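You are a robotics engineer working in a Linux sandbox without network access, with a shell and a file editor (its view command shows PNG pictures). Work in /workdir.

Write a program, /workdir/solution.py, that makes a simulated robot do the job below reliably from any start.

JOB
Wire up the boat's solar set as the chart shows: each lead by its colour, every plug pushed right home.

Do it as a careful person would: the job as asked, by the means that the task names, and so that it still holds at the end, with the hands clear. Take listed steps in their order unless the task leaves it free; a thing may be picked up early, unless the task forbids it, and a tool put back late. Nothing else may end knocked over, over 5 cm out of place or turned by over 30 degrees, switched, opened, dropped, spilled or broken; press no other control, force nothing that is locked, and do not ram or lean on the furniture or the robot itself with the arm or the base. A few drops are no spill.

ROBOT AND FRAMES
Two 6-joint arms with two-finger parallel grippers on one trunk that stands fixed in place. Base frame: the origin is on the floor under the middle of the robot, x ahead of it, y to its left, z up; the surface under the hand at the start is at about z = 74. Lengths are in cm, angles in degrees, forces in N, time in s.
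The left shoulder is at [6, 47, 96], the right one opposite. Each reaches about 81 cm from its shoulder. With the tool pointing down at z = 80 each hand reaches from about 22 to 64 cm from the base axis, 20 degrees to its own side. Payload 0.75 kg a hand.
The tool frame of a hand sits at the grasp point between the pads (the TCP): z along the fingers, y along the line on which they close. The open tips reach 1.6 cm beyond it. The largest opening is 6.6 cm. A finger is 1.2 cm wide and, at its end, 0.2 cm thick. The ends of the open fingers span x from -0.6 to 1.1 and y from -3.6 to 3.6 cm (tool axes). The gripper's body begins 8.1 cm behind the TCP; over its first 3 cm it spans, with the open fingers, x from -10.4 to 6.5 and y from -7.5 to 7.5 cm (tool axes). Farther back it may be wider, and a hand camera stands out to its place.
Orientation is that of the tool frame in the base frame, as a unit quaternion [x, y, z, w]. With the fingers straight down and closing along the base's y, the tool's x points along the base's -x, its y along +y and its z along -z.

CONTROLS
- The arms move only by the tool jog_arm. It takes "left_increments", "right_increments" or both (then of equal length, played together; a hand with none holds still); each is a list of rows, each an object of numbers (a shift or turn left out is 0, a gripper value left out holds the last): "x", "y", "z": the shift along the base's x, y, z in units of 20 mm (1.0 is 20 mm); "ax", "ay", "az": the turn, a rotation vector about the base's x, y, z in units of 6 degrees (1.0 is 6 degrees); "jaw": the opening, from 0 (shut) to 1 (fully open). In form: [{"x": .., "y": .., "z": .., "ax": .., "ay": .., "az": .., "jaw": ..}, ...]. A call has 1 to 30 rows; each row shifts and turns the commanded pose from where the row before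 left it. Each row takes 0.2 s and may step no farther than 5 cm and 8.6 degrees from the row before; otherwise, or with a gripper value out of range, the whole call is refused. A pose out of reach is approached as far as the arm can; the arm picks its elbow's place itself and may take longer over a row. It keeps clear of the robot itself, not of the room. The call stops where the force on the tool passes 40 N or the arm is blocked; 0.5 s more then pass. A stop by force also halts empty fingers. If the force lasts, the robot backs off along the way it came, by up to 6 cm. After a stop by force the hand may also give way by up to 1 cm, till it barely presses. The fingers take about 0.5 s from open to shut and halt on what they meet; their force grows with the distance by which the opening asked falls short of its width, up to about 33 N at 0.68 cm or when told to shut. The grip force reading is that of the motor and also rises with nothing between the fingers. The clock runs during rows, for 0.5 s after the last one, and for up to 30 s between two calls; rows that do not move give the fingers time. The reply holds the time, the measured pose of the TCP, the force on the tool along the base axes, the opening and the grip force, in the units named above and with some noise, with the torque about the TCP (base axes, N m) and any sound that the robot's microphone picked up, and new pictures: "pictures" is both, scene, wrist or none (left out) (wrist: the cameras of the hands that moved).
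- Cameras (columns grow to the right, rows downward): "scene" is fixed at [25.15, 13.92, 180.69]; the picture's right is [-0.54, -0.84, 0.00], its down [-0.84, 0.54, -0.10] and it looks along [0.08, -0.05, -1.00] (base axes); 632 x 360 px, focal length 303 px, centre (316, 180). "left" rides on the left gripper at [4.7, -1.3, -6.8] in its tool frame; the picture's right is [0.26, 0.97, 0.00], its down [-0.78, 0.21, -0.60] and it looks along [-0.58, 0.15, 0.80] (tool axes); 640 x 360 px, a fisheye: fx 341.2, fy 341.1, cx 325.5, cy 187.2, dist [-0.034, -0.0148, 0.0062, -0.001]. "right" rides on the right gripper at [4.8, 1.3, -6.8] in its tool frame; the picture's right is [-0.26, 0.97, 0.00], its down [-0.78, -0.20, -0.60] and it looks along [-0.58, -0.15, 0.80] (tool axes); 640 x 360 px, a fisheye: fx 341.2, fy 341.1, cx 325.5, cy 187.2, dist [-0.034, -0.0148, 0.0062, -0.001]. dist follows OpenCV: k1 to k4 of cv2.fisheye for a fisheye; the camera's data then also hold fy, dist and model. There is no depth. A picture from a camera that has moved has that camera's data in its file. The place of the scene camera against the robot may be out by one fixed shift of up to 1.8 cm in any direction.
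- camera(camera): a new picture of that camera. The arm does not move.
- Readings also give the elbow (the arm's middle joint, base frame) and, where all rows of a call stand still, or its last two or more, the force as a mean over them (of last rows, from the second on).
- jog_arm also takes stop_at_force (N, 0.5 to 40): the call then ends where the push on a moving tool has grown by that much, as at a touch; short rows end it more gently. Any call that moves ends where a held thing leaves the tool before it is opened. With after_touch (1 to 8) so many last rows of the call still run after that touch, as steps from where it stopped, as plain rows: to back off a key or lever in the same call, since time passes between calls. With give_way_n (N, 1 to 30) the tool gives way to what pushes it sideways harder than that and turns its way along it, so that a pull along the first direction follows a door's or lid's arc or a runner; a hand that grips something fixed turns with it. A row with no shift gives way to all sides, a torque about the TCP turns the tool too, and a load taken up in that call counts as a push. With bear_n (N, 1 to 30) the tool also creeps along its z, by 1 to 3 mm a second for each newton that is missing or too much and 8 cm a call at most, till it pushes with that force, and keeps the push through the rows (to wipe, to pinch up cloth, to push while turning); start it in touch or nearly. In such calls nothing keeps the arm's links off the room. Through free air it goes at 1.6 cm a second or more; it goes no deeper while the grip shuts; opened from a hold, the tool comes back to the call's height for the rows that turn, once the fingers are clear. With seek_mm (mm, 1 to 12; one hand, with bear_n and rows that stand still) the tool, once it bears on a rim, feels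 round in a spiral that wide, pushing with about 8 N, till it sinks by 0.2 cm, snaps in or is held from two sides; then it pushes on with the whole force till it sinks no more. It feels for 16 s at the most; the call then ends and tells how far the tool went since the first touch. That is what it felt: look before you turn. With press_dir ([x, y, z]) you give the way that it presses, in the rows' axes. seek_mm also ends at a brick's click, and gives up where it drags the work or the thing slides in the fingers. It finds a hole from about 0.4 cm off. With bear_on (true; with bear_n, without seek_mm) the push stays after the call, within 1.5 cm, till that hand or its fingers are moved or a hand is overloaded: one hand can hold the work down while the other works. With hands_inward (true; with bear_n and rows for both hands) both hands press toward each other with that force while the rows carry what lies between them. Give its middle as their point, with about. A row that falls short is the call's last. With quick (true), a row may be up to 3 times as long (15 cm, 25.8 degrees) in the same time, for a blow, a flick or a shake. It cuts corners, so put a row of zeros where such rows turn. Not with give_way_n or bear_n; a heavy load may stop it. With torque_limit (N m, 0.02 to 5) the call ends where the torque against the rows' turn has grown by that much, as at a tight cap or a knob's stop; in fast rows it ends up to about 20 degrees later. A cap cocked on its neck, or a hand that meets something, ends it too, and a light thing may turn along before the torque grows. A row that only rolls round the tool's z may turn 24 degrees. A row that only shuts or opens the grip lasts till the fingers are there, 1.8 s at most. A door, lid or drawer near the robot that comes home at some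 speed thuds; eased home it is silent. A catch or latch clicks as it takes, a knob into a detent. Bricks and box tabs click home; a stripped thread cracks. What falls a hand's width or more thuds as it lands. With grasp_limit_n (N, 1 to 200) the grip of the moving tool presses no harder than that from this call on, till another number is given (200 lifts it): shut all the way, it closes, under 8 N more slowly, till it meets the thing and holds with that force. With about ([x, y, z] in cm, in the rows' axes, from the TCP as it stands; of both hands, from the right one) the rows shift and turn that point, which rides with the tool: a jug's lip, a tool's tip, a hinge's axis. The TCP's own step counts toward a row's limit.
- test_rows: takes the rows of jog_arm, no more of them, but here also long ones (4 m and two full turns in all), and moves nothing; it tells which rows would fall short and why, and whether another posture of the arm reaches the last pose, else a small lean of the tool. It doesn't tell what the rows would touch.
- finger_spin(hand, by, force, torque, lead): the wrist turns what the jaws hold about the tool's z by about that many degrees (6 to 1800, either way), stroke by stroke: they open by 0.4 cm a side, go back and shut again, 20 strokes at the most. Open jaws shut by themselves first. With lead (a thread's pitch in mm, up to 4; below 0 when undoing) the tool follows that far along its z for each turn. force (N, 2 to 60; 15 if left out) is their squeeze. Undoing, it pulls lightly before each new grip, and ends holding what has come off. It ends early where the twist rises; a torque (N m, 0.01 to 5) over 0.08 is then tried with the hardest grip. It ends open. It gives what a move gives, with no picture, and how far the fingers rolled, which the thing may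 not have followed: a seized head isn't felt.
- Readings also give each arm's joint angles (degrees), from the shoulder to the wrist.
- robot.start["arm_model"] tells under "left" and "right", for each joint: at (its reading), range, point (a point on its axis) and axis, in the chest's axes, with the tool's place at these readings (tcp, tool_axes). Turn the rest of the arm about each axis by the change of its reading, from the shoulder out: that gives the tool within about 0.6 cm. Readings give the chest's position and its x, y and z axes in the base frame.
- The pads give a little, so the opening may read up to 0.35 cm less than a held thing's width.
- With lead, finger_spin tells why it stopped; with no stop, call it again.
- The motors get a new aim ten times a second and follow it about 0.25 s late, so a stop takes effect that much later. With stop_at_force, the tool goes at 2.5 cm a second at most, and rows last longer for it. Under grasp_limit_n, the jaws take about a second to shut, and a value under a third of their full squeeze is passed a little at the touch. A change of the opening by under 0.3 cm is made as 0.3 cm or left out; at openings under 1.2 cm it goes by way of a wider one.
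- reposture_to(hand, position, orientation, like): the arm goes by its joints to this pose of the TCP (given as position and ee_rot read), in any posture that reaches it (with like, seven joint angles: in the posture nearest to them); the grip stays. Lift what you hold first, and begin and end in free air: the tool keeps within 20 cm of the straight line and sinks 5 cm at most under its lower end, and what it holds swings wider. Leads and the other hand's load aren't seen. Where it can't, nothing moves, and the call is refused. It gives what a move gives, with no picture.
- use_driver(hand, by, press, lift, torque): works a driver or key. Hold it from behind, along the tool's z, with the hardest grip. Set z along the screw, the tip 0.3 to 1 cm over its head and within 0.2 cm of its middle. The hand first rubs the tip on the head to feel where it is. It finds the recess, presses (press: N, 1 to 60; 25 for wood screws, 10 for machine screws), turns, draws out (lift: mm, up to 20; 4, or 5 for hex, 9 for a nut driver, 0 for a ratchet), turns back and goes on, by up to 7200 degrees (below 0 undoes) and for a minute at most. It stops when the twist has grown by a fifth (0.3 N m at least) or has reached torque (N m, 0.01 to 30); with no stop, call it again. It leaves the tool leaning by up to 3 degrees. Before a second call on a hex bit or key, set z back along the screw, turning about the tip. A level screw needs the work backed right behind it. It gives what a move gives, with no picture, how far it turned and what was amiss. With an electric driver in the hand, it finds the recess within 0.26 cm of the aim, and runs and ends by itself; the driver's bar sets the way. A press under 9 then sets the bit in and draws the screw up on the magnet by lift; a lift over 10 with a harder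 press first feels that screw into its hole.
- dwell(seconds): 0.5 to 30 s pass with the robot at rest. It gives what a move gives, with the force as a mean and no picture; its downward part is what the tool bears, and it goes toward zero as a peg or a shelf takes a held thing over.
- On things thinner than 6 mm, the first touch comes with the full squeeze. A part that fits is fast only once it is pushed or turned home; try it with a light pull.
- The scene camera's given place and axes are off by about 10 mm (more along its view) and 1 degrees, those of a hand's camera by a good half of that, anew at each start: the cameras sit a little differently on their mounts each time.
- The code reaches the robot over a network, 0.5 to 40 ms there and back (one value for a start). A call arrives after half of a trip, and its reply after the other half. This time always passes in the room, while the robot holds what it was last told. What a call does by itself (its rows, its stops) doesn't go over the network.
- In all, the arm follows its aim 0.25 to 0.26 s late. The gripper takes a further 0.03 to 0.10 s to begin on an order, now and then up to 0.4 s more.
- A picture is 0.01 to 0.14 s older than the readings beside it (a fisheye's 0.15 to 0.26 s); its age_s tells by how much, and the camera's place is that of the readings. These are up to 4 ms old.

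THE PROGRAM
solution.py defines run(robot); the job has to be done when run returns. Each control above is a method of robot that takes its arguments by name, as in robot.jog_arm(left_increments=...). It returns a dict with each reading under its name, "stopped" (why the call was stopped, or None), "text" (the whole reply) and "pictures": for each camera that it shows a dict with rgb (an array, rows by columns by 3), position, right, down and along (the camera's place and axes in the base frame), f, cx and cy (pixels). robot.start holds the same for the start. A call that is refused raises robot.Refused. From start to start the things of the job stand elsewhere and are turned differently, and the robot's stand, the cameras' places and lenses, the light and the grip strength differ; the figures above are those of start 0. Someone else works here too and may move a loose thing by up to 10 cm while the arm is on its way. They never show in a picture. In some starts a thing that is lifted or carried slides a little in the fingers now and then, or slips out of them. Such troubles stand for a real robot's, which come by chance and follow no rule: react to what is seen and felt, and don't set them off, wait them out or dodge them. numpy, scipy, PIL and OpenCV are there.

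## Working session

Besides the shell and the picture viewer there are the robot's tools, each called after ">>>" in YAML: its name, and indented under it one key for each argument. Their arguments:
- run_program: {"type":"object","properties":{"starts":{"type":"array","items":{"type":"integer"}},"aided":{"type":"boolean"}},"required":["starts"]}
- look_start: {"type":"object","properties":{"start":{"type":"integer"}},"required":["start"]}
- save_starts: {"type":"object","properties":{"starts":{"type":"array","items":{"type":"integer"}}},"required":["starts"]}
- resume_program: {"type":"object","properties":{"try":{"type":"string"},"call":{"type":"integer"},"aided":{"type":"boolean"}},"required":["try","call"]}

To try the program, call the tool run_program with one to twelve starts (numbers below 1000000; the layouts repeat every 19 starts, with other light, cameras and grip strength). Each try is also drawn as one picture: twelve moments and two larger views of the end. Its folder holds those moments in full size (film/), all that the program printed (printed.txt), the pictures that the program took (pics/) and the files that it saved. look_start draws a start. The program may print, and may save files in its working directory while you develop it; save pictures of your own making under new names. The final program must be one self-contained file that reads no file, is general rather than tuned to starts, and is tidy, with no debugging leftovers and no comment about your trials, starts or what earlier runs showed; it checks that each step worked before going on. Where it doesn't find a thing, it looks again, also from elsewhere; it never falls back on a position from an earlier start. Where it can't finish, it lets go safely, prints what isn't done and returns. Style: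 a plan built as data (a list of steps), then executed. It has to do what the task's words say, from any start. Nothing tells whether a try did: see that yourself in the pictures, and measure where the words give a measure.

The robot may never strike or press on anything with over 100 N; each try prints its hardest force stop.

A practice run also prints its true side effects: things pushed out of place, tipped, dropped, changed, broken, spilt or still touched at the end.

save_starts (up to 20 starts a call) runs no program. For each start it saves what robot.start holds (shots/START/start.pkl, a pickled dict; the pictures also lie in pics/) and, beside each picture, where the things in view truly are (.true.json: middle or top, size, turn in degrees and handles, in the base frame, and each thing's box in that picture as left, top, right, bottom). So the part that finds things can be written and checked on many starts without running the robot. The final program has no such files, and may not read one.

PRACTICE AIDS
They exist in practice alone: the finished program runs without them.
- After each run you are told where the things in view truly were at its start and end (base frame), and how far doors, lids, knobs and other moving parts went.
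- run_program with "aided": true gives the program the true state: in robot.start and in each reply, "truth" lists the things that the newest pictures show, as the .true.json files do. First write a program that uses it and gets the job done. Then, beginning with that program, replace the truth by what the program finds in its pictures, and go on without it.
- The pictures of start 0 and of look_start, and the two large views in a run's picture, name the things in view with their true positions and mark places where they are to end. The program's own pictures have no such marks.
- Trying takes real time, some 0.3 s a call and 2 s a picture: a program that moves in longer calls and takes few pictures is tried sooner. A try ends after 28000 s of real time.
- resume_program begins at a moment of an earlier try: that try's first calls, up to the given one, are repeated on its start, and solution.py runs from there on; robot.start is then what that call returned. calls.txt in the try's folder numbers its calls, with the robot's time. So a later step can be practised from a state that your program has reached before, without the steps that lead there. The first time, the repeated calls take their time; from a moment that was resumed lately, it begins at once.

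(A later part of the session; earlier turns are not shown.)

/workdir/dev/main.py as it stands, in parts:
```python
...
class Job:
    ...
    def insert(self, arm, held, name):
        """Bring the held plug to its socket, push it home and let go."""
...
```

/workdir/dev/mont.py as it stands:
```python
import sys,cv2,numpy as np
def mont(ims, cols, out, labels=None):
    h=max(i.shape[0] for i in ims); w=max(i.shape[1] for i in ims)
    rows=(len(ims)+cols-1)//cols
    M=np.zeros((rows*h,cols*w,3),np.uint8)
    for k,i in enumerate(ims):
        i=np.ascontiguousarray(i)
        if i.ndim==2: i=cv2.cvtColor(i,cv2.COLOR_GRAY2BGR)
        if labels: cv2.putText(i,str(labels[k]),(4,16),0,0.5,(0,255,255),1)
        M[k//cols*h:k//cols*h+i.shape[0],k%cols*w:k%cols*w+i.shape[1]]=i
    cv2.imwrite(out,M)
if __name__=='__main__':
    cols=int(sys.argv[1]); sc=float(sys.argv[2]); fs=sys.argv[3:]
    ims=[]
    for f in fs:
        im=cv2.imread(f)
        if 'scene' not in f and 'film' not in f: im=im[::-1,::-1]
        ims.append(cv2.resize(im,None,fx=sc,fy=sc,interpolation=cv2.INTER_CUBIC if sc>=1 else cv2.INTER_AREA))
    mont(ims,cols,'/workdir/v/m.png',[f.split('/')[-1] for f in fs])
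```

>>> run_program:
  starts: [209,210,211,212,213,214,215,216,217,218]

```text
start 209: the program ran to its end; ended at 574 s after 523 calls; force stops 0; side effects: none; picture: runs/022_start209/film.png
truly, at the start (base frame, cm): yellow lead middle [26.1, 40.9, 74.3]; yellow plug middle [38.1, 40.8, 74.7], turned -108.0 degrees; yellow plug middle [35.9, 34.0, 74.7], turned -108.0 degrees; red lead middle [31.8, 22.5, 74.3]; red plug middle [42.2, 28.5, 74.7], turned -77.0 degrees; red plug middle [43.8, 21.5, 74.7], turned -77.0 degrees; green lead middle [30.8, 1.1, 74.4]; green plug middle [42.0, 6.2, 74.7], turned -82.0 degrees; green plug middle [42.3, -1.0, 74.7], turned -82.0 degrees; blue lead middle [29.3, -10.9, 74.5]; blue plug middle [39.8, -6.0, 74.7], turned -84.0 degrees; blue plug middle [41.4, -12.9, 74.7], turned -83.0 degrees; grey lead middle [24.9, -25.9, 74.3]; grey plug middle [36.6, -20.4, 74.7], turned -81.0 degrees; grey plug middle [37.8, -27.5, 74.7], turned -81.0 degrees
truly, at the end (base frame, cm): yellow lead middle [37.9, 29.4, 76.1]; yellow plug middle [48.5, 40.5, 78.5], turned -90.0 degrees; yellow plug middle [48.5, 18.5, 78.5], turned -89.0 degrees; red lead middle [37.5, 21.0, 76.0]; red plug middle [48.5, 29.2, 78.5], turned -90.0 degrees; red plug middle [48.5, 13.0, 78.5], turned -90.0 degrees; green lead middle [39.8, 1.4, 76.8]; green plug middle [48.5, -6.8, 78.5], turned -90.0 degrees; green plug middle [48.5, 7.4, 78.5], turned -90.0 degrees; blue lead middle [37.6, -6.7, 76.0]; blue plug middle [48.4, 2.0, 78.5], turned -92.0 degrees; blue plug middle [48.5, -15.8, 78.5], turned -90.0 degrees; grey lead middle [37.3, -26.6, 76.2]; grey plug middle [49.5, -21.4, 78.5], turned -90.0 degrees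; grey plug middle [49.5, -31.5, 78.5], turned -90.0 degrees

start 210: the program ran to its end; ended at 565 s after 511 calls; force stops 0; side effects: none; picture: runs/022_start210/film.png
truly, at the start (base frame, cm): yellow lead middle [31.0, 46.0, 74.3]; yellow plug middle [41.6, 51.7, 74.7], turned -79.0 degrees; yellow plug middle [42.9, 44.6, 74.7], turned -79.0 degrees; red lead middle [28.2, 23.2, 74.3]; red plug middle [38.6, 29.1, 74.7], turned -78.0 degrees; red plug middle [40.2, 22.1, 74.7], turned -78.0 degrees; green lead middle [37.4, 15.7, 74.3]; green plug middle [49.2, 20.8, 74.7], turned -97.0 degrees; green plug middle [48.3, 13.7, 74.7], turned -97.0 degrees; blue lead middle [33.1, -2.9, 74.3]; blue plug middle [43.8, 2.6, 74.7], turned -79.0 degrees; blue plug middle [45.1, -4.5, 74.7], turned -80.0 degrees; grey lead middle [27.8, -14.9, 74.3]; grey plug middle [40.8, -16.1, 74.7], turned -110.0 degrees; grey plug middle [38.1, -22.8, 74.7], turned -112.0 degrees
truly, at the end (base frame, cm): yellow lead middle [42.9, 34.4, 76.2]; yellow plug middle [53.5, 45.5, 78.5], turned -90.0 degrees; yellow plug middle [53.5, 23.5, 78.5], turned -90.0 degrees; red lead middle [42.5, 26.2, 76.0]; red plug middle [53.5, 34.2, 78.5], turned -90.0 degrees; red plug middle [53.5, 18.0, 78.5], turned -90.0 degrees; green lead middle [42.6, 3.1, 76.3]; green plug middle [53.5, 12.4, 78.5], turned -90.0 degrees; green plug middle [53.5, -1.8, 78.5], turned -90.0 degrees; blue lead middle [42.5, -2.1, 76.0]; blue plug middle [53.5, 6.9, 78.5], turned -90.0 degrees; blue plug middle [53.5, -10.8, 78.5], turned -90.0 degrees; grey lead middle [42.3, -21.7, 76.1]; grey plug middle [54.5, -16.4, 78.5], turned -90.0 degrees; grey plug middle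 [54.5, -26.5, 78.5], turned -90.0 degrees

start 211: the program ran to its end; ended at 567 s after 511 calls; force stops 0; side effects: none; picture: runs/022_start211/film.png
truly, at the start (base frame, cm): yellow lead middle [29.5, 31.4, 74.3]; yellow plug middle [37.8, 39.9, 74.7], turned -60.0 degrees; yellow plug middle [41.5, 33.6, 74.7], turned -64.0 degrees; red lead middle [35.2, 20.8, 74.4]; red plug middle [43.8, 28.8, 74.7], turned -66.0 degrees; red plug middle [47.8, 21.9, 74.7], turned -69.0 degrees; green lead middle [33.8, 1.9, 74.3]; green plug middle [43.2, 9.4, 74.7], turned -68.0 degrees; green plug middle [45.9, 2.7, 74.7], turned -70.0 degrees; blue lead middle [33.3, -3.9, 74.5]; blue plug middle [45.1, -8.3, 74.7], turned -122.0 degrees; blue plug middle [40.0, -12.8, 74.7], turned -126.0 degrees; grey lead middle [25.7, -22.3, 74.2]; grey plug middle [38.5, -24.5, 74.7], turned -116.0 degrees; grey plug middle [35.4, -31.0, 74.7], turned -116.0 degrees
truly, at the end (base frame, cm): yellow lead middle [42.9, 24.4, 76.2]; yellow plug middle [53.5, 35.5, 78.5], turned -90.0 degrees; yellow plug middle [53.5, 13.5, 78.5], turned -90.0 degrees; red lead middle [42.5, 15.9, 76.0]; red plug middle [53.5, 24.2, 78.5], turned -90.0 degrees; red plug middle [53.5, 8.0, 78.5], turned -90.0 degrees; green lead middle [42.3, -5.0, 76.0]; green plug middle [53.4, 2.4, 78.4], turned -90.0 degrees; green plug middle [53.5, -11.8, 78.5], turned -90.0 degrees; blue lead middle [42.5, -12.0, 76.1]; blue plug middle [53.5, -3.1, 78.5], turned -90.0 degrees; blue plug middle [53.5, -20.8, 78.5], turned -90.0 degrees; grey lead middle [42.3, -31.7, 76.1]; grey plug middle [54.5, -26.4, 78.5], turned -90.0 degrees; grey plug middle [54.5, -36.5,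 78.5], turned -90.0 degrees

start 212: the program ran to its end; ended at 556 s after 509 calls; force stops 0; side effects: none; picture: runs/022_start212/film.png
truly, at the start (base frame, cm): yellow lead middle [36.3, 41.6, 74.3]; yellow plug middle [48.3, 42.0, 74.7], turned -104.0 degrees; yellow plug middle [46.5, 35.1, 74.7], turned -106.0 degrees; red lead middle [34.8, 28.5, 74.3]; red plug middle [46.7, 26.4, 74.7], turned -117.0 degrees; red plug middle [43.3, 20.1, 74.7], turned -118.0 degrees; green lead middle [33.4, 3.3, 74.3]; green plug middle [43.4, 10.1, 74.7], turned -73.0 degrees; green plug middle [45.4, 3.2, 74.7], turned -73.0 degrees; blue lead middle [37.1, -13.0, 74.3]; blue plug middle [46.4, -5.4, 74.7], turned -68.0 degrees; blue plug middle [49.1, -12.1, 74.7], turned -68.0 degrees; grey lead middle [32.2, -26.5, 74.3]; grey plug middle [45.0, -24.6, 74.7], turned -97.0 degrees; grey plug middle [44.1, -31.7, 74.7], turned -97.0 degrees
truly, at the end (base frame, cm): yellow lead middle [42.9, 29.5, 76.2]; yellow plug middle [53.5, 40.5, 78.5], turned -90.0 degrees; yellow plug middle [53.5, 18.5, 78.5], turned -90.0 degrees; red lead middle [42.4, 21.0, 76.0]; red plug middle [53.5, 29.2, 78.5], turned -90.0 degrees; red plug middle [53.5, 13.0, 78.5], turned -91.0 degrees; green lead middle [42.4, 0.2, 76.1]; green plug middle [53.5, 7.4, 78.5], turned -90.0 degrees; green plug middle [53.5, -6.8, 78.5], turned -89.0 degrees; blue lead middle [42.6, -7.0, 76.1]; blue plug middle [53.4, 2.0, 78.5], turned -93.0 degrees; blue plug middle [53.5, -15.8, 78.5], turned -90.0 degrees; grey lead middle [42.3, -26.6, 76.1]; grey plug middle [54.5, -21.4, 78.5], turned -90.0 degrees; grey plug middle [54.5, -31.5, 78.5], turned -90.0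 degrees

start 213: the program ran to its end; ended at 556 s after 506 calls; force stops 0; side effects: none; picture: runs/022_start213/film.png
truly, at the start (base frame, cm): yellow lead middle [31.1, 36.1, 74.3]; yellow plug middle [43.1, 36.3, 74.7], turned -106.0 degrees; yellow plug middle [41.1, 29.4, 74.7], turned -106.0 degrees; red lead middle [33.1, 20.8, 74.3]; red plug middle [45.1, 21.1, 74.7], turned -106.0 degrees; red plug middle [43.1, 14.2, 74.7], turned -106.0 degrees; green lead middle [26.3, 9.8, 74.3]; green plug middle [38.1, 7.6, 74.7], turned -118.0 degrees; green plug middle [34.7, 1.3, 74.8], turned -118.0 degrees; blue lead middle [32.9, -2.1, 74.3]; blue plug middle [44.6, -4.6, 74.7], turned -119.0 degrees; blue plug middle [41.1, -10.9, 74.7], turned -119.0 degrees; grey lead middle [26.7, -34.1, 74.3]; grey plug middle [39.4, -31.7, 74.7], turned -96.0 degrees; grey plug middle [38.7, -38.9, 74.7], turned -96.0 degrees
truly, at the end (base frame, cm): yellow lead middle [37.9, 24.4, 76.2]; yellow plug middle [48.5, 35.5, 78.5], turned -90.0 degrees; yellow plug middle [48.5, 13.5, 78.5], turned -90.0 degrees; red lead middle [37.5, 16.0, 76.0]; red plug middle [48.5, 24.2, 78.5], turned -90.0 degrees; red plug middle [48.5, 8.0, 78.5], turned -90.0 degrees; green lead middle [37.4, -4.8, 76.2]; green plug middle [48.5, 2.4, 78.5], turned -90.0 degrees; green plug middle [48.5, -11.8, 78.5], turned -90.0 degrees; blue lead middle [37.5, -11.7, 76.1]; blue plug middle [48.5, -3.1, 78.5], turned -90.0 degrees; blue plug middle [48.5, -20.8, 78.5], turned -91.0 degrees; grey lead middle [37.3, -31.2, 76.1]; grey plug middle [49.5, -26.4, 78.5], turned -90.0 degrees; grey plug middle [49.5, -36.5, 78.5], turned -90.0 degrees

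start 214: the program ran to its end; ended at 551 s after 509 calls; force stops 0; side effects: none; picture: runs/022_start214/film.png
truly, at the start (base frame, cm): yellow lead middle [26.9, 32.2, 74.5]; yellow plug middle [36.0, 39.9, 74.7], turned -70.0 degrees; yellow plug middle [38.9, 33.4, 74.8], turned -68.0 degrees; red lead middle [28.4, 26.7, 74.3]; red plug middle [40.5, 26.4, 74.7], turned -107.0 degrees; red plug middle [38.1, 19.6, 74.7], turned -109.0 degrees; green lead middle [32.2, 11.6, 74.3]; green plug middle [43.8, 8.7, 74.7], turned -122.0 degrees; green plug middle [40.0, 2.5, 74.7], turned -122.0 degrees; blue lead middle [29.1, -4.3, 74.3]; blue plug middle [41.1, -4.6, 74.7], turned -109.0 degrees; blue plug middle [38.8, -11.4, 74.7], turned -109.0 degrees; grey lead middle [28.7, -18.4, 74.3]; grey plug middle [41.7, -17.7, 74.7], turned -103.0 degrees; grey plug middle [40.1, -24.7, 74.7], turned -103.0 degrees
truly, at the end (base frame, cm): yellow lead middle [37.9, 29.5, 76.2]; yellow plug middle [48.5, 40.5, 78.5], turned -90.0 degrees; yellow plug middle [48.5, 18.5, 78.5], turned -90.0 degrees; red lead middle [37.4, 21.0, 76.0]; red plug middle [48.5, 29.2, 78.5], turned -90.0 degrees; red plug middle [48.5, 13.0, 78.5], turned -90.0 degrees; green lead middle [37.4, 0.1, 76.1]; green plug middle [48.5, 7.4, 78.5], turned -91.0 degrees; green plug middle [48.5, -6.8, 78.5], turned -90.0 degrees; blue lead middle [37.6, -7.3, 76.0]; blue plug middle [48.5, 1.9, 78.5], turned -90.0 degrees; blue plug middle [48.5, -15.8, 78.5], turned -90.0 degrees; grey lead middle [37.3, -26.7, 76.1]; grey plug middle [49.5, -21.4, 78.5], turned -90.0 degrees; grey plug middle [49.5, -31.5, 78.5], turned -90.0 degrees

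start 215: the program ran to its end; ended at 552 s after 505 calls; force stops 0; side effects: none; picture: runs/022_start215/film.png
truly, at the start (base frame, cm): yellow lead middle [29.4, 28.4, 74.3]; yellow plug middle [40.1, 33.9, 74.7], turned -80.0 degrees; yellow plug middle [41.4, 26.8, 74.7], turned -80.0 degrees; red lead middle [37.4, 26.1, 74.4]; red plug middle [48.8, 22.8, 74.7], turned -120.0 degrees; red plug middle [45.2, 16.6, 74.7], turned -120.0 degrees; green lead middle [31.9, 3.0, 74.3]; green plug middle [42.4, 9.0, 74.7], turned -78.0 degrees; green plug middle [43.9, 2.0, 74.7], turned -78.0 degrees; blue lead middle [36.1, -12.5, 74.3]; blue plug middle [48.0, -13.9, 74.7], turned -114.0 degrees; blue plug middle [45.1, -20.5, 74.7], turned -114.0 degrees; grey lead middle [29.4, -36.3, 74.3]; grey plug middle [39.7, -28.4, 74.7], turned -69.0 degrees; grey plug middle [42.3, -35.1, 74.7], turned -69.0 degrees
truly, at the end (base frame, cm): yellow lead middle [43.0, 24.4, 76.0]; yellow plug middle [53.5, 35.5, 78.5], turned -90.0 degrees; yellow plug middle [53.5, 13.5, 78.5], turned -90.0 degrees; red lead middle [42.4, 16.8, 76.1]; red plug middle [53.5, 24.2, 78.5], turned -90.0 degrees; red plug middle [53.5, 8.0, 78.4], turned -90.0 degrees; green lead middle [42.4, -5.0, 76.1]; green plug middle [53.5, 2.4, 78.5], turned -90.0 degrees; green plug middle [53.5, -11.8, 78.5], turned -90.0 degrees; blue lead middle [42.5, -12.0, 76.1]; blue plug middle [53.5, -3.1, 78.5], turned -90.0 degrees; blue plug middle [53.5, -20.8, 78.5], turned -90.0 degrees; grey lead middle [42.3, -31.2, 76.1]; grey plug middle [54.5, -26.4, 78.5], turned -90.0 degrees; grey plug middle [54.5, -36.5, 78.5], turned -90.0 degrees

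start 216: the program ran to its end; ended at 580 s after 512 calls; force stops 0; side effects: none; picture: runs/022_start216/film.png
truly, at the start (base frame, cm): yellow lead middle [40.6, 47.1, 74.3]; yellow plug middle [52.2, 44.1, 74.7], turned -122.0 degrees; yellow plug middle [48.4, 38.0, 74.7], turned -122.0 degrees; red lead middle [36.0, 12.1, 74.3]; red plug middle [45.4, 19.5, 74.7], turned -68.0 degrees; red plug middle [48.1, 12.9, 74.7], turned -75.0 degrees; green lead middle [31.2, 0.0, 74.3]; green plug middle [41.1, 3.6, 74.7], turned -92.0 degrees; green plug middle [44.2, -3.1, 74.7], turned -93.0 degrees; blue lead middle [25.4, -14.7, 74.3]; blue plug middle [35.2, -7.7, 74.7], turned -72.0 degrees; blue plug middle [37.4, -14.6, 74.7], turned -72.0 degrees; grey lead middle [32.0, -20.4, 74.3]; grey plug middle [45.0, -21.8, 74.7], turned -112.0 degrees; grey plug middle [42.2, -28.5, 74.7], turned -112.0 degrees
truly, at the end (base frame, cm): yellow lead middle [42.9, 24.4, 76.2]; yellow plug middle [53.5, 35.5, 78.5], turned -90.0 degrees; yellow plug middle [53.5, 13.5, 78.5], turned -89.0 degrees; red lead middle [42.5, 16.1, 76.0]; red plug middle [53.5, 24.2, 78.5], turned -90.0 degrees; red plug middle [53.5, 8.0, 78.5], turned -91.0 degrees; green lead middle [42.4, -4.8, 76.1]; green plug middle [53.5, 2.4, 78.5], turned -90.0 degrees; green plug middle [53.5, -11.8, 78.5], turned -90.0 degrees; blue lead middle [42.6, -12.1, 76.1]; blue plug middle [53.5, -3.1, 78.5], turned -90.0 degrees; blue plug middle [53.5, -20.8, 78.5], turned -90.0 degrees; grey lead middle [42.3, -31.7, 76.1]; grey plug middle [54.5, -26.4, 78.5], turned -90.0 degrees; grey plug middle [54.5, -36.5, 78.5], turned -90.0 degrees
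connect controller LOAD B: something is in the way of the fingers

start 217: the program ran to its end; ended at 573 s after 518 calls; force stops 0; side effects: none; picture: runs/022_start217/film.png
truly, at the start (base frame, cm): yellow lead middle [37.0, 32.3, 74.4]; yellow plug middle [48.1, 36.9, 74.7], turned -83.0 degrees; yellow plug middle [48.9, 30.2, 74.7], turned -86.0 degrees; red lead middle [32.9, 21.1, 74.4]; red plug middle [44.1, 22.7, 74.7], turned -102.0 degrees; red plug middle [44.2, 15.7, 74.7], turned -99.0 degrees; green lead middle [32.6, -1.4, 74.3]; green plug middle [41.1, 7.1, 74.7], turned -63.0 degrees; green plug middle [44.5, 0.7, 74.7], turned -63.0 degrees; blue lead middle [30.1, -21.5, 74.3]; blue plug middle [39.3, -13.8, 74.7], turned -66.0 degrees; blue plug middle [42.1, -20.4, 74.7], turned -68.0 degrees; grey lead middle [30.2, -23.5, 74.5]; grey plug middle [43.2, -25.8, 74.8], turned -109.0 degrees; grey plug middle [39.7, -32.3, 74.7], turned -119.0 degrees
truly, at the end (base frame, cm): yellow lead middle [43.0, 24.3, 76.0]; yellow plug middle [53.5, 35.4, 78.5], turned -89.0 degrees; yellow plug middle [53.5, 13.5, 78.5], turned -90.0 degrees; red lead middle [42.5, 16.2, 76.1]; red plug middle [53.5, 24.2, 78.5], turned -90.0 degrees; red plug middle [53.5, 8.0, 78.5], turned -90.0 degrees; green lead middle [42.4, -5.0, 76.1]; green plug middle [53.5, 2.4, 78.5], turned -90.0 degrees; green plug middle [53.5, -11.8, 78.5], turned -89.0 degrees; blue lead middle [42.5, -11.8, 76.1]; blue plug middle [53.5, -3.1, 78.5], turned -90.0 degrees; blue plug middle [53.5, -20.8, 78.5], turned -90.0 degrees; grey lead middle [42.3, -31.6, 76.1]; grey plug middle [54.5, -26.4, 78.5], turned -90.0 degrees; grey plug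 middle [54.5, -36.5, 78.5], turned -90.0 degrees
connect controller PANEL: the fingers stand 1.9 cm apart, so they hold no plug squarely

start 218: the program ran to its end; ended at 567 s after 502 calls; force stops 0; side effects: none; picture: runs/022_start218/film.png
truly, at the start (base frame, cm): yellow lead middle [35.9, 44.3, 74.3]; yellow plug middle [47.9, 44.0, 74.7], turned -109.0 degrees; yellow plug middle [45.6, 37.2, 74.7], turned -109.0 degrees; red lead middle [34.9, 21.5, 74.3]; red plug middle [46.9, 22.4, 74.7], turned -103.0 degrees; red plug middle [45.2, 15.4, 74.7], turned -103.0 degrees; green lead middle [38.4, 3.4, 74.3]; green plug middle [50.2, 5.7, 74.7], turned -97.0 degrees; green plug middle [49.3, -1.4, 74.7], turned -97.0 degrees; blue lead middle [30.4, -7.0, 74.3]; blue plug middle [42.4, -6.2, 74.7], turned -103.0 degrees; blue plug middle [40.7, -13.2, 74.7], turned -103.0 degrees; grey lead middle [34.3, -22.4, 74.3]; grey plug middle [46.7, -26.5, 74.7], turned -125.0 degrees; grey plug middle [42.6, -32.4, 74.7], turned -125.0 degrees
truly, at the end (base frame, cm): yellow lead middle [43.0, 29.4, 76.2]; yellow plug middle [53.5, 40.5, 78.5], turned -90.0 degrees; yellow plug middle [53.5, 18.5, 78.5], turned -90.0 degrees; red lead middle [42.5, 20.9, 76.0]; red plug middle [53.5, 29.2, 78.5], turned -90.0 degrees; red plug middle [53.5, 13.0, 78.5], turned -90.0 degrees; green lead middle [42.4, 0.0, 76.0]; green plug middle [53.5, 7.4, 78.5], turned -90.0 degrees; green plug middle [53.5, -6.8, 78.5], turned -90.0 degrees; blue lead middle [42.5, -6.8, 76.2]; blue plug middle [53.5, 1.9, 78.5], turned -91.0 degrees; blue plug middle [53.5, -15.8, 78.5], turned -90.0 degrees; grey lead middle [42.3, -26.2, 76.1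]; grey plug middle [54.5, -21.4, 78.5], turned -90.0 degrees; grey plug middle [54.5, -31.5, 78.5], turned -90.0 degrees
```

>>> run_program:
  starts: [219,220,221,222,223,224,225,226,227]

```text
start 219: the program ran to its end; ended at 583 s after 507 calls; force stops 0; side effects: none; picture: runs/023_start219/film.png
truly, at the start (base frame, cm): yellow lead middle [28.5, 34.8, 74.3]; yellow plug middle [39.5, 39.6, 74.7], turned -84.0 degrees; yellow plug middle [40.3, 32.5, 74.7], turned -84.0 degrees; red lead middle [29.1, 19.4, 74.3]; red plug middle [40.7, 22.6, 74.7], turned -92.0 degrees; red plug middle [40.4, 15.4, 74.7], turned -92.0 degrees; green lead middle [32.5, 1.9, 74.3]; green plug middle [40.7, 10.7, 74.7], turned -61.0 degrees; green plug middle [44.2, 4.4, 74.7], turned -61.0 degrees; blue lead middle [33.9, -18.0, 74.3]; blue plug middle [44.8, -12.8, 74.7], turned -82.0 degrees; blue plug middle [45.8, -19.9, 74.7], turned -82.0 degrees; grey lead middle [34.3, -39.2, 74.3]; grey plug middle [44.4, -30.9, 74.7], turned -67.0 degrees; grey plug middle [47.2, -37.6, 74.7], turned -67.0 degrees
truly, at the end (base frame, cm): yellow lead middle [42.9, 24.4, 76.2]; yellow plug middle [53.5, 35.5, 78.5], turned -90.0 degrees; yellow plug middle [53.5, 13.5, 78.5], turned -90.0 degrees; red lead middle [42.5, 16.0, 76.1]; red plug middle [53.5, 24.2, 78.5], turned -90.0 degrees; red plug middle [53.5, 8.0, 78.5], turned -91.0 degrees; green lead middle [42.4, -5.0, 76.1]; green plug middle [53.5, 2.4, 78.5], turned -90.0 degrees; green plug middle [53.5, -11.8, 78.5], turned -90.0 degrees; blue lead middle [42.5, -11.8, 76.1]; blue plug middle [53.5, -3.1, 78.5], turned -90.0 degrees; blue plug middle [53.5, -20.8, 78.5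], turned -91.0 degrees; grey lead middle [42.3, -31.1, 76.1]; grey plug middle [54.5, -26.4, 78.5], turned -91.0 degrees; grey plug middle [54.5, -36.5, 78.5], turned -90.0 degrees

start 220: the program ran to its end; ended at 582 s after 514 calls; force stops 0; side effects: none; picture: runs/023_start220/film.png
truly, at the start (base frame, cm): yellow lead middle [27.5, 24.8, 74.3]; yellow plug middle [35.9, 33.4, 74.7], turned -62.0 degrees; yellow plug middle [39.3, 27.1, 74.7], turned -62.0 degrees; red lead middle [38.1, 13.9, 74.3]; red plug middle [49.8, 11.3, 74.7], turned -120.0 degrees; red plug middle [46.2, 5.0, 74.7], turned -120.0 degrees; green lead middle [35.2, -7.5, 74.3]; green plug middle [45.3, -1.1, 74.7], turned -75.0 degrees; green plug middle [47.2, -8.0, 74.7], turned -75.0 degrees; blue lead middle [35.2, -17.2, 74.4]; blue plug middle [46.6, -13.3, 74.8], turned -85.0 degrees; blue plug middle [46.7, -20.4, 74.7], turned -90.0 degrees; grey lead middle [27.5, -37.4, 74.3]; grey plug middle [39.6, -32.6, 74.7], turned -84.0 degrees; grey plug middle [40.3, -39.7, 74.7], turned -84.0 degrees
truly, at the end (base frame, cm): yellow lead middle [42.9, 19.5, 76.2]; yellow plug middle [53.5, 30.5, 78.5], turned -90.0 degrees; yellow plug middle [53.5, 8.5, 78.5], turned -90.0 degrees; red lead middle [42.4, 10.9, 76.1]; red plug middle [53.5, 19.2, 78.5], turned -90.0 degrees; red plug middle [53.5, 3.0, 78.5], turned -90.0 degrees; green lead middle [42.3, -9.5, 76.3]; green plug middle [53.5, -2.6, 78.5], turned -90.0 degrees; green plug middle [53.5, -16.8, 78.5], turned -91.0 degrees; blue lead middle [42.5, -17.2, 76.0]; blue plug middle [53.5, -8.1, 78.5], turned -90.0 degrees; blue plug middle [53.5, -25.8, 78.5], turned -90.0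 degrees; grey lead middle [42.3, -36.6, 76.1]; grey plug middle [54.5, -31.4, 78.5], turned -90.0 degrees; grey plug middle [54.5, -41.5, 78.5], turned -90.0 degrees

start 221: the program ran to its end; ended at 587 s after 504 calls; force stops 0; side effects: none; picture: runs/023_start221/film.png
truly, at the start (base frame, cm): yellow lead middle [32.5, 33.0, 74.3]; yellow plug middle [44.5, 33.6, 74.7], turned -105.0 degrees; yellow plug middle [42.6, 26.6, 74.7], turned -105.0 degrees; red lead middle [32.8, 1.2, 74.4]; red plug middle [44.2, 4.7, 74.7], turned -90.0 degrees; red plug middle [44.3, -2.5, 74.7], turned -90.0 degrees; green lead middle [36.2, -2.2, 74.3]; green plug middle [48.0, 0.7, 74.7], turned -94.0 degrees; green plug middle [47.2, -6.5, 74.7], turned -92.0 degrees; blue lead middle [35.2, -18.1, 74.3]; blue plug middle [47.0, -19.8, 74.7], turned -116.0 degrees; blue plug middle [43.9, -26.3, 74.7], turned -116.0 degrees; grey lead middle [32.6, -42.2, 74.3]; grey plug middle [42.5, -33.8, 74.7], turned -65.0 degrees; grey plug middle [45.5, -40.3, 74.7], turned -65.0 degrees
truly, at the end (base frame, cm): yellow lead middle [43.0, 19.5, 76.0]; yellow plug middle [53.5, 30.5, 78.5], turned -90.0 degrees; yellow plug middle [53.5, 8.5, 78.5], turned -90.0 degrees; red lead middle [42.4, 11.1, 76.2]; red plug middle [53.4, 19.2, 78.6], turned -91.0 degrees; red plug middle [53.5, 3.0, 78.5], turned -90.0 degrees; green lead middle [42.4, -9.4, 76.2]; green plug middle [53.5, -2.6, 78.5], turned -90.0 degrees; green plug middle [53.5, -16.8, 78.5], turned -90.0 degrees; blue lead middle [42.5, -16.8, 76.2]; blue plug middle [53.5, -8.1, 78.5], turned -90.0 degrees; blue plug middle [53.5, -25.8, 78.5], turned -91.0 degrees; grey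 lead middle [42.3, -36.2, 76.2]; grey plug middle [54.5, -31.4, 78.5], turned -90.0 degrees; grey plug middle [54.5, -41.5, 78.5], turned -90.0 degrees

start 222: the program ran to its end; ended at 602 s after 530 calls; force stops 0; side effects: none; picture: runs/023_start222/film.png
truly, at the start (base frame, cm): yellow lead middle [25.1, 19.4, 74.4]; yellow plug middle [33.2, 28.4, 74.7], turned -61.0 degrees; yellow plug middle [36.7, 22.2, 74.8], turned -60.0 degrees; red lead middle [26.5, 13.7, 74.5]; red plug middle [38.0, 17.3, 74.7], turned -89.0 degrees; red plug middle [38.1, 10.2, 74.8], turned -90.0 degrees; green lead middle [30.0, 3.2, 74.3]; green plug middle [41.7, 0.3, 74.7], turned -121.0 degrees; green plug middle [38.0, -5.8, 74.7], turned -121.0 degrees; blue lead middle [30.5, -25.9, 74.4]; blue plug middle [41.8, -22.3, 74.7], turned -87.0 degrees; blue plug middle [42.1, -29.5, 74.7], turned -89.0 degrees; grey lead middle [29.7, -33.8, 74.4]; grey plug middle [43.3, -36.7, 74.7], turned -114.0 degrees; grey plug middle [38.6, -41.3, 74.7], turned -112.0 degrees
truly, at the end (base frame, cm): yellow lead middle [38.0, 19.3, 76.0]; yellow plug middle [48.5, 30.5, 78.5], turned -89.0 degrees; yellow plug middle [48.5, 8.5, 78.5], turned -90.0 degrees; red lead middle [37.4, 11.1, 76.1]; red plug middle [48.5, 19.2, 78.5], turned -90.0 degrees; red plug middle [48.5, 3.0, 78.5], turned -90.0 degrees; green lead middle [37.4, -9.9, 76.1]; green plug middle [48.5, -2.6, 78.5], turned -90.0 degrees; green plug middle [48.5, -16.8, 78.5], turned -90.0 degrees; blue lead middle [37.6, -18.0, 76.3]; blue plug middle [48.5, -8.1, 78.5], turned -90.0 degrees; blue plug middle [48.5, -25.8, 78.5], turned -90.0 degrees; grey lead middle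 [37.9, -33.7, 76.3]; grey plug middle [49.5, -31.4, 78.5], turned -90.0 degrees; grey plug middle [49.5, -41.5, 78.5], turned -90.0 degrees

start 223: the program ran to its end; ended at 574 s after 510 calls; force stops 0; side effects: none; picture: runs/023_start223/film.png
truly, at the start (base frame, cm): yellow lead middle [33.6, 31.9, 74.3]; yellow plug middle [45.3, 34.4, 74.7], turned -96.0 degrees; yellow plug middle [44.6, 27.2, 74.7], turned -96.0 degrees; red lead middle [34.9, 8.9, 74.3]; red plug middle [42.9, 17.8, 74.7], turned -59.0 degrees; red plug middle [46.6, 11.6, 74.7], turned -59.0 degrees; green lead middle [31.2, -6.5, 74.3]; green plug middle [42.7, -3.0, 74.7], turned -91.0 degrees; green plug middle [42.7, -10.2, 74.7], turned -91.0 degrees; blue lead middle [35.1, -23.0, 74.3]; blue plug middle [45.8, -17.7, 74.7], turned -81.0 degrees; blue plug middle [46.9, -24.8, 74.7], turned -81.0 degrees; grey lead middle [30.2, -31.0, 74.5]; grey plug middle [43.1, -33.4, 74.8], turned -115.0 degrees; grey plug middle [39.8, -39.8, 74.7], turned -117.0 degrees
truly, at the end (base frame, cm): yellow lead middle [42.9, 19.4, 76.2]; yellow plug middle [53.5, 30.5, 78.5], turned -90.0 degrees; yellow plug middle [53.5, 8.5, 78.5], turned -90.0 degrees; red lead middle [42.4, 10.9, 76.0]; red plug middle [53.5, 19.2, 78.5], turned -90.0 degrees; red plug middle [53.5, 3.0, 78.5], turned -90.0 degrees; green lead middle [42.3, -9.2, 76.1]; green plug middle [53.5, -2.6, 78.5], turned -90.0 degrees; green plug middle [53.5, -16.8, 78.5], turned -91.0 degrees; blue lead middle [42.5, -16.8, 76.1]; blue plug middle [53.5, -8.1, 78.5], turned -90.0 degrees; blue plug middle [53.5, -25.8, 78.5], turned -90.0 degrees; grey lead middle [42.3, -36.6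, 76.1]; grey plug middle [54.5, -31.4, 78.5], turned -90.0 degrees; grey plug middle [54.5, -41.5, 78.5], turned -90.0 degrees

start 224: the program ran to its end; ended at 567 s after 494 calls; force stops 0; side effects: none; picture: runs/023_start224/film.png
truly, at the start (base frame, cm): yellow lead middle [35.2, 38.0, 74.3]; yellow plug middle [45.2, 44.7, 74.7], turned -74.0 degrees; yellow plug middle [47.2, 37.7, 74.7], turned -74.0 degrees; red lead middle [34.0, 22.5, 74.3]; red plug middle [41.9, 31.5, 74.7], turned -59.0 degrees; red plug middle [45.7, 25.3, 74.7], turned -59.0 degrees; green lead middle [35.6, 4.4, 74.4]; green plug middle [48.1, 8.3, 74.7], turned -84.0 degrees; green plug middle [46.0, -0.7, 74.7], turned -98.0 degrees; blue lead middle [36.5, -7.2, 74.3]; blue plug middle [46.4, -2.8, 74.7], turned -89.0 degrees; blue plug middle [49.4, -10.4, 74.7], turned -91.0 degrees; grey lead middle [31.6, -34.2, 74.3]; grey plug middle [41.0, -25.2, 74.7], turned -62.0 degrees; grey plug middle [44.4, -31.6, 74.7], turned -62.0 degrees
truly, at the end (base frame, cm): yellow lead middle [43.0, 29.4, 76.2]; yellow plug middle [53.5, 40.5, 78.5], turned -90.0 degrees; yellow plug middle [53.5, 18.5, 78.5], turned -90.0 degrees; red lead middle [42.5, 20.9, 76.0]; red plug middle [53.5, 29.2, 78.5], turned -90.0 degrees; red plug middle [53.5, 13.0, 78.5], turned -90.0 degrees; green lead middle [42.3, 0.2, 76.1]; green plug middle [53.5, 7.4, 78.5], turned -90.0 degrees; green plug middle [53.5, -6.8, 78.5], turned -90.0 degrees; blue lead middle [42.6, -6.7, 76.0]; blue plug middle [53.5, 1.9, 78.5], turned -90.0 degrees; blue plug middle [53.5, -15.8, 78.5], turned -90.0 degrees; grey lead middle [42.3, -26.2, 76.1]; grey plug middle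 [54.5, -21.4, 78.5], turned -90.0 degrees; grey plug middle [54.5, -31.5, 78.5], turned -90.0 degrees

start 225: the program ran to its end; ended at 577 s after 510 calls; force stops 0; side effects: none; picture: runs/023_start225/film.png
truly, at the start (base frame, cm): yellow lead middle [34.6, 42.4, 74.3]; yellow plug middle [46.5, 40.9, 74.7], turned -115.0 degrees; yellow plug middle [43.5, 34.4, 74.7], turned -115.0 degrees; red lead middle [33.4, 28.8, 74.3]; red plug middle [45.1, 26.5, 74.7], turned -118.0 degrees; red plug middle [41.7, 20.1, 74.7], turned -118.0 degrees; green lead middle [35.9, 8.5, 74.3]; green plug middle [47.7, 10.8, 74.7], turned -97.0 degrees; green plug middle [46.8, 3.6, 74.7], turned -97.0 degrees; blue lead middle [27.7, -6.6, 74.3]; blue plug middle [39.7, -6.9, 74.7], turned -109.0 degrees; blue plug middle [37.4, -13.7, 74.7], turned -109.0 degrees; grey lead middle [34.5, -19.8, 74.3]; grey plug middle [47.1, -16.4, 74.7], turned -91.0 degrees; grey plug middle [47.0, -23.6, 74.7], turned -91.0 degrees
truly, at the end (base frame, cm): yellow lead middle [42.9, 24.4, 76.2]; yellow plug middle [53.5, 35.5, 78.5], turned -89.0 degrees; yellow plug middle [53.5, 13.5, 78.5], turned -90.0 degrees; red lead middle [42.4, 15.9, 76.0]; red plug middle [53.5, 24.2, 78.5], turned -90.0 degrees; red plug middle [53.5, 8.0, 78.4], turned -90.0 degrees; green lead middle [42.4, -5.0, 76.1]; green plug middle [53.5, 2.4, 78.5], turned -90.0 degrees; green plug middle [53.5, -11.8, 78.5], turned -90.0 degrees; blue lead middle [42.5, -11.9, 76.1]; blue plug middle [53.5, -3.1, 78.5], turned -90.0 degrees; blue plug middle [53.5, -20.8, 78.5], turned -91.0 degrees; grey lead middle [42.3, -31.6, 76.1]; grey plug middle [54.5, -26.4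, 78.5], turned -90.0 degrees; grey plug middle [54.5, -36.5, 78.5], turned -91.0 degrees

start 226: the program ran to its end; ended at 566 s after 509 calls; force stops 0; side effects: none; picture: runs/023_start226/film.png
truly, at the start (base frame, cm): yellow lead middle [32.0, 38.7, 74.4]; yellow plug middle [43.1, 43.1, 74.7], turned -86.0 degrees; yellow plug middle [43.8, 35.9, 74.8], turned -87.0 degrees; red lead middle [31.4, 30.0, 74.4]; red plug middle [43.3, 30.5, 74.7], turned -103.0 degrees; red plug middle [41.6, 23.5, 74.7], turned -103.0 degrees; green lead middle [38.8, -0.1, 74.3]; green plug middle [49.1, 6.2, 74.7], turned -76.0 degrees; green plug middle [50.8, -0.8, 74.7], turned -76.0 degrees; blue lead middle [31.6, -5.0, 74.4]; blue plug middle [43.6, -6.0, 74.7], turned -112.0 degrees; blue plug middle [40.8, -12.7, 74.7], turned -113.0 degrees; grey lead middle [33.9, -22.2, 74.3]; grey plug middle [46.9, -22.3, 74.7], turned -107.0 degrees; grey plug middle [44.9, -29.2, 74.7], turned -107.0 degrees
truly, at the end (base frame, cm): yellow lead middle [43.0, 29.4, 76.0]; yellow plug middle [53.5, 40.5, 78.5], turned -90.0 degrees; yellow plug middle [53.5, 18.5, 78.5], turned -90.0 degrees; red lead middle [42.5, 21.2, 76.1]; red plug middle [53.5, 29.2, 78.5], turned -90.0 degrees; red plug middle [53.5, 13.0, 78.5], turned -90.0 degrees; green lead middle [42.4, -0.5, 76.0]; green plug middle [53.5, 7.4, 78.5], turned -89.0 degrees; green plug middle [53.5, -6.8, 78.5], turned -90.0 degrees; blue lead middle [42.5, -6.8, 76.2]; blue plug middle [53.5, 1.9, 78.5], turned -90.0 degrees; blue plug middle [53.5, -15.8, 78.5], turned -91.0 degrees; grey lead middle [42.3, -26.7, 76.1]; grey plug middle [54.5, -21.4, 78.5], turned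 -90.0 degrees; grey plug middle [54.5, -31.5, 78.5], turned -90.0 degrees

start 227: the program ran to its end; ended at 578 s after 506 calls; force stops 0; side effects: none; picture: runs/023_start227/film.png
truly, at the start (base frame, cm): yellow lead middle [35.5, 41.1, 74.3]; yellow plug middle [47.4, 39.4, 74.7], turned -115.0 degrees; yellow plug middle [44.3, 32.9, 74.7], turned -115.0 degrees; red lead middle [31.9, 8.6, 74.4]; red plug middle [38.8, 18.4, 74.7], turned -52.0 degrees; red plug middle [43.2, 12.8, 74.7], turned -53.0 degrees; green lead middle [26.7, -1.3, 74.4]; green plug middle [38.3, -3.2, 74.8], turned -116.0 degrees; green plug middle [35.7, -9.8, 74.7], turned -118.0 degrees; blue lead middle [30.3, -28.9, 74.4]; blue plug middle [36.6, -18.9, 74.7], turned -56.0 degrees; blue plug middle [43.1, -26.0, 74.7], turned -56.0 degrees; grey lead middle [28.6, -31.9, 74.3]; grey plug middle [41.8, -33.1, 74.7], turned -108.0 degrees; grey plug middle [38.8, -39.4, 74.7], turned -108.0 degrees
truly, at the end (base frame, cm): yellow lead middle [38.0, 19.4, 76.0]; yellow plug middle [48.5, 30.5, 78.5], turned -90.0 degrees; yellow plug middle [48.5, 8.5, 78.5], turned -90.0 degrees; red lead middle [38.3, 8.1, 76.1]; red plug middle [48.5, 19.2, 78.4], turned -89.0 degrees; red plug middle [48.5, 3.0, 78.5], turned -91.0 degrees; green lead middle [37.6, -8.4, 76.0]; green plug middle [48.5, -2.6, 78.5], turned -90.0 degrees; green plug middle [48.5, -16.8, 78.5], turned -91.0 degrees; blue lead middle [37.5, -17.4, 76.3]; blue plug middle [48.5, -8.1, 78.5], turned -90.0 degrees; blue plug middle [48.5, -25.8, 78.5], turned -91.0 degrees; grey lead middle [38.2, -33.4, 76.3]; grey plug middle [49.5, -31.4, 78.5], turned -90.0 degrees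; grey plug middle [49.5, -41.5, 78.5], turned -90.0 degrees
```

View /workdir/runs/022_start216/film.png

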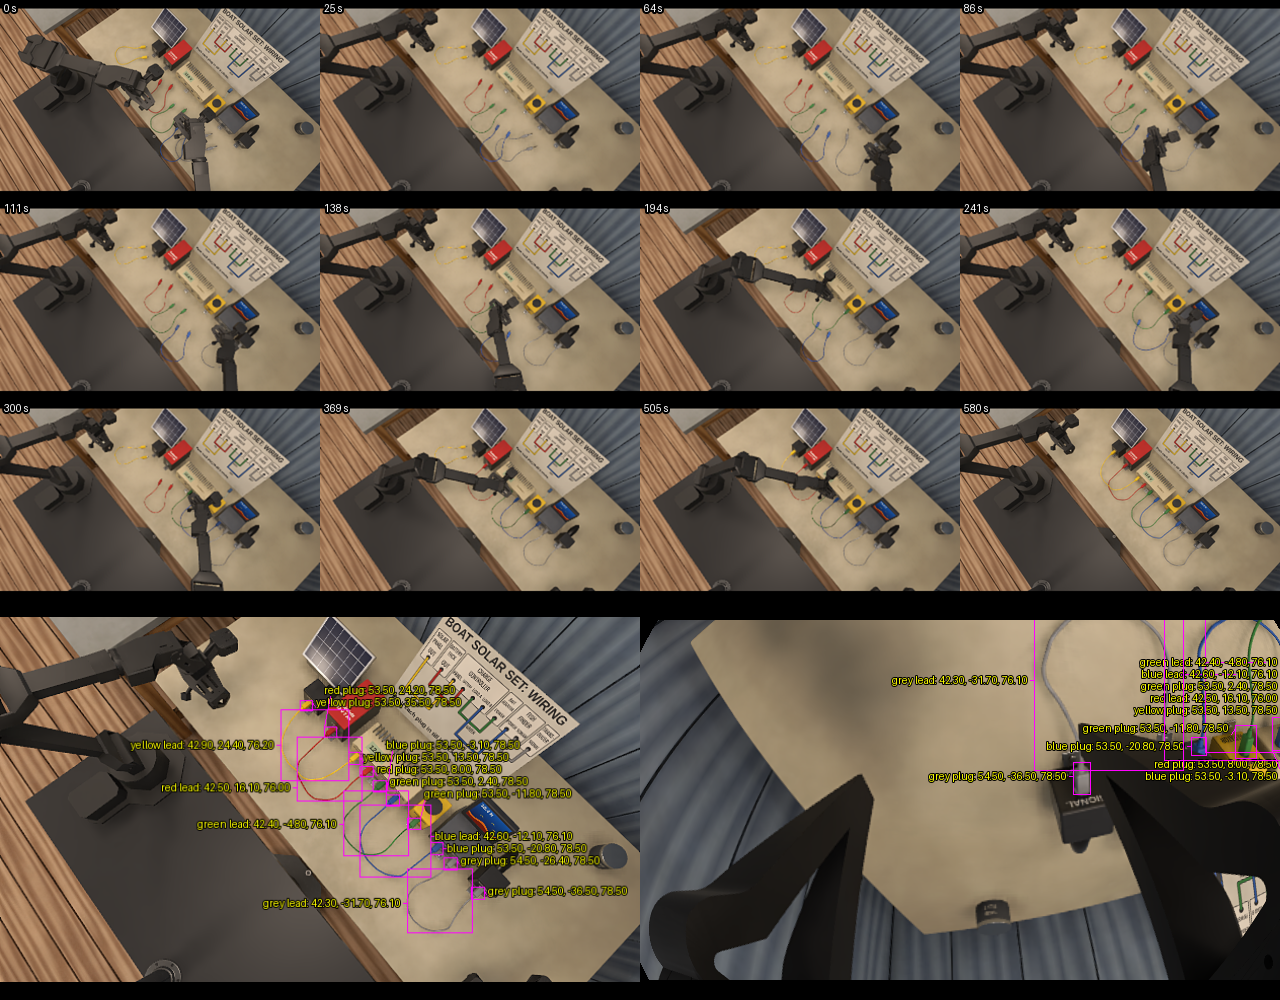

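```bash
cd /workdir && ls runs/022_start216 runs/022_start216/film && head -c 1500 runs/022_start216/calls.txt
```

```text
runs/022_start216:
calls.txt
film
film.png
pics
printed.txt
solution.py

runs/022_start216/film:
00_0s.png
01_25s.png
02_64s.png
03_86s.png
04_111s.png
05_138s.png
06_194s.png
07_241s.png
08_300s.png
09_369s.png
10_505s.png
11_580s.png
1 2.5 s jog_arm
2 5.1 s jog_arm
3 6.8 s jog_arm
4 6.8 s camera
5 8.9 s jog_arm
6 9.0 s camera
7 11.1 s jog_arm
8 11.1 s camera
9 14.4 s jog_arm
10 15.5 s jog_arm
11 15.5 s camera
12 17.5 s jog_arm
13 18.6 s jog_arm
14 18.7 s camera
15 24.7 s jog_arm
16 25.6 s jog_arm
17 27.3 s jog_arm
18 27.4 s camera
19 29.5 s jog_arm
20 29.5 s camera
21 31.7 s jog_arm
22 31.7 s camera
23 34.9 s jog_arm
24 36.0 s jog_arm
25 36.1 s camera
26 38.5 s jog_arm
27 39.6 s jog_arm
28 39.6 s camera
29 46.1 s jog_arm
30 46.1 s camera
31 48.5 s jog_arm
32 49.5 s jog_arm
33 50.6 s jog_arm
34 52.1 s jog_arm
35 52.1 s camera
36 53.3 s jog_arm
37 54.1 s jog_arm
38 54.8 s jog_arm
39 55.5 s jog_arm
40 57.0 s jog_arm
41 58.4 s jog_arm
42 60.7 s jog_arm
43 62.0 s jog_arm
44 63.4 s jog_arm
45 63.4 s camera
46 64.5 s jog_arm
47 65.2 s jog_arm
48 66.0 s jog_arm
49 66.7 s jog_arm
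50 67.4 s jog_arm
51 68.3 s jog_arm
52 69.2 s jog_arm
53 70.2 s jog_arm
54 71.1 s jog_arm
55 72.0 s jog_arm
56 72.9 s jog_arm
57 73.8 s jog_arm
58 74.8 s jog_arm
59 75.7 s jog_arm
60 76.6 s jog_arm
61 77.5 s jog_arm
62 78.5 s jog_arm
63 79.2 s jog_arm
64 81.1 s jog_arm
65 82.5 s jog_arm
66 85.2 s jog_arm
67 86.4 s jog_arm
68 86.4 s camera
69 89.6 s jog_arm
70 90.7 s jog_arm
71 90.7 s camera
72 92.7 s jog_arm
73 93.4 s jog_arm
74 94.6 s jog_arm
75 96.1 s jog_arm
76 96.1 s camera
77 97.3 s jog_arm
78 98.2 s jog_arm
79 98.9 s jog_arm
80 99.6 s jog_arm
81 101.3 s jog_arm
82 102.5 s jog_arm
83 105.0 s jog_arm
84 106.3 s jog_arm
85 107.6 s jog_
```

```bash
cd /workdir && cat dev/show.py; ls runs/022_start216/pics | grep png | tr '\n' ' '; echo; ls runs/022_start217/pics | grep png | tr '\n' ' '; echo; cat runs/022_start216/printed.txt runs/022_start217/printed.txt; grep -c camera runs/02[23]_*/calls.txt
```

```text
import sys,pickle,cv2,numpy as np
sys.path.insert(0,'/workdir/dev')
from main import *
from mont import mont
class F: pass
def load(run):
    L=pickle.load(open(f'/workdir/runs/{run}/log.pkl','rb'));r=F();r.start=L['start'];job=Job(r);return L,job
def view_of(L,job,e):
    arm=job.arms[e['side']=='right'];arm.errors=e['errors'];arm.q=e['q'];job.row.place=e['place']
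    return View(arm,L['calls'][e['n']-1][2]['pictures'][e['side']]['rgb'])
def draw(v,plug,sc=1,crop=None):
    im=cv2.resize(np.uint8(v.rgb[...,::-1]),None,fx=sc,fy=sc,interpolation=cv2.INTER_CUBIC)
    if plug is not None:
        for p in v.pixels(outline(plug,v.camera.p)[0]): cv2.circle(im,tuple(((p+.5)*sc-.5).round().astype(int).tolist()),1,(255,0,255),-1)
    if crop: im=im[crop[1]*sc:crop[3]*sc,crop[0]*sc:crop[2]*sc]
    return im[::-1,::-1]
if __name__=='__main__':
    ims=[];lab=[]
    for a in sys.argv[2:]:
        if 'start' in a: L,job=load(a);E={e['n']:e for e in L['ev']};run=a;continue
        n=int(a)
        while not L['calls'][n-1][2].get('pictures'): n-=1
        a=str(n);lab.append(run+' '+a)
        if n in E: ims.append(draw(view_of(L,job,E[n]),Pose(*E[n]['plug'])))
        else: ims.append(list(L['calls'][n-1][2]['pictures'].values())[0]['rgb'][::-1,::-1,::-1])
    mont(ims,int(sys.argv[1]),'/workdir/v/m.png',lab)
000_left.png 000_right.png 000_scene.png 005_left.png 007_left.png 010_left.png 013_left.png 017_left.png 022_right.png 024_right.png 027_right.png 030_right.png 034_right.png 037_right.png 043_right.png 054_right.png 082_right.png 085_right.png 091_right.png 103_right.png 130_right.png 135_right.png 147_right.png 169_left.png 172_left.png 177_left.png 188_left.png 209_right.png 215_right.png 226_right.png 245_right.png 247_right.png 253_right.png 261_right.png 263_right.png 269_right.png 280_right.png 301_left.png 306_left.png 317_left.png 337_left.png 342_left.png 353_left.png 373_left.png 378_left.png 389_left.png 408_left.png 411_left.png 416_left.png 426_left.png 
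000_left.png 000_right.png 000_scene.png 005_left.png 007_left.png 009_left.png 013_left.png 016_left.png 021_right.png 023_right.png 026_right.png 029_right.png 033_right.png 037_right.png 043_right.png 054_right.png 083_right.png 086_right.png 092_right.png 104_right.png 135_right.png 141_right.png 152_right.png 155_right.png 176_right.png 179_right.png 185_right.png 196_right.png 218_right.png 223_right.png 234_right.png 256_left.png 258_left.png 263_left.png 274_left.png 293_left.png 299_left.png 309_left.png 327_left.png 330_left.png 335_left.png 344_left.png 363_left.png 365_left.png 371_left.png 381_left.png 387_left.png 397_left.png 399_left.png 418_left.png 423_left.png 433_left.png 
connect controller LOAD B: something is in the way of the fingers
connect controller PANEL: the fingers stand 1.9 cm apart, so they hold no plug squarely
runs/022_start209/calls.txt:45
runs/022_start210/calls.txt:45
runs/022_start211/calls.txt:46
runs/022_start212/calls.txt:48
runs/022_start213/calls.txt:45
runs/022_start214/calls.txt:45
runs/022_start215/calls.txt:46
runs/022_start216/calls.txt:47
runs/022_start217/calls.txt:49
runs/022_start218/calls.txt:42
runs/023_start219/calls.txt:45
runs/023_start220/calls.txt:48
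runs/023_start221/calls.txt:44
runs/023_start222/calls.txt:47
runs/023_start223/calls.txt:45
runs/023_start224/calls.txt:42
runs/023_start225/calls.txt:48
runs/023_start226/calls.txt:45
runs/023_start227/calls.txt:46
```

```bash
cd /workdir && python3 - <<'E'
import sys,cv2
sys.path.insert(0,'dev')
from mont import mont
items=[('022_start216',n) for n in ('169_left','172_left','177_left','247_right','253_right','261_right','263_right','269_right')]
ims=[cv2.imread(f'runs/{r}/pics/{n}.png')[::-1,::-1].copy() for r,n in items]
mont(ims,3,'v/m.png',[r[4:]+' '+n for r,n in items])
items=[('022_start217',n) for n in ('327_left','335_left','344_left','363_left','365_left','371_left','381_left','387_left','397_left')]
ims=[cv2.imread(f'runs/{r}/pics/{n}.png')[::-1,::-1].copy() for r,n in items]
mont(ims,3,'v/m2.png',[r[4:]+' '+n for r,n in items])
E
```

```text
(no output)
```

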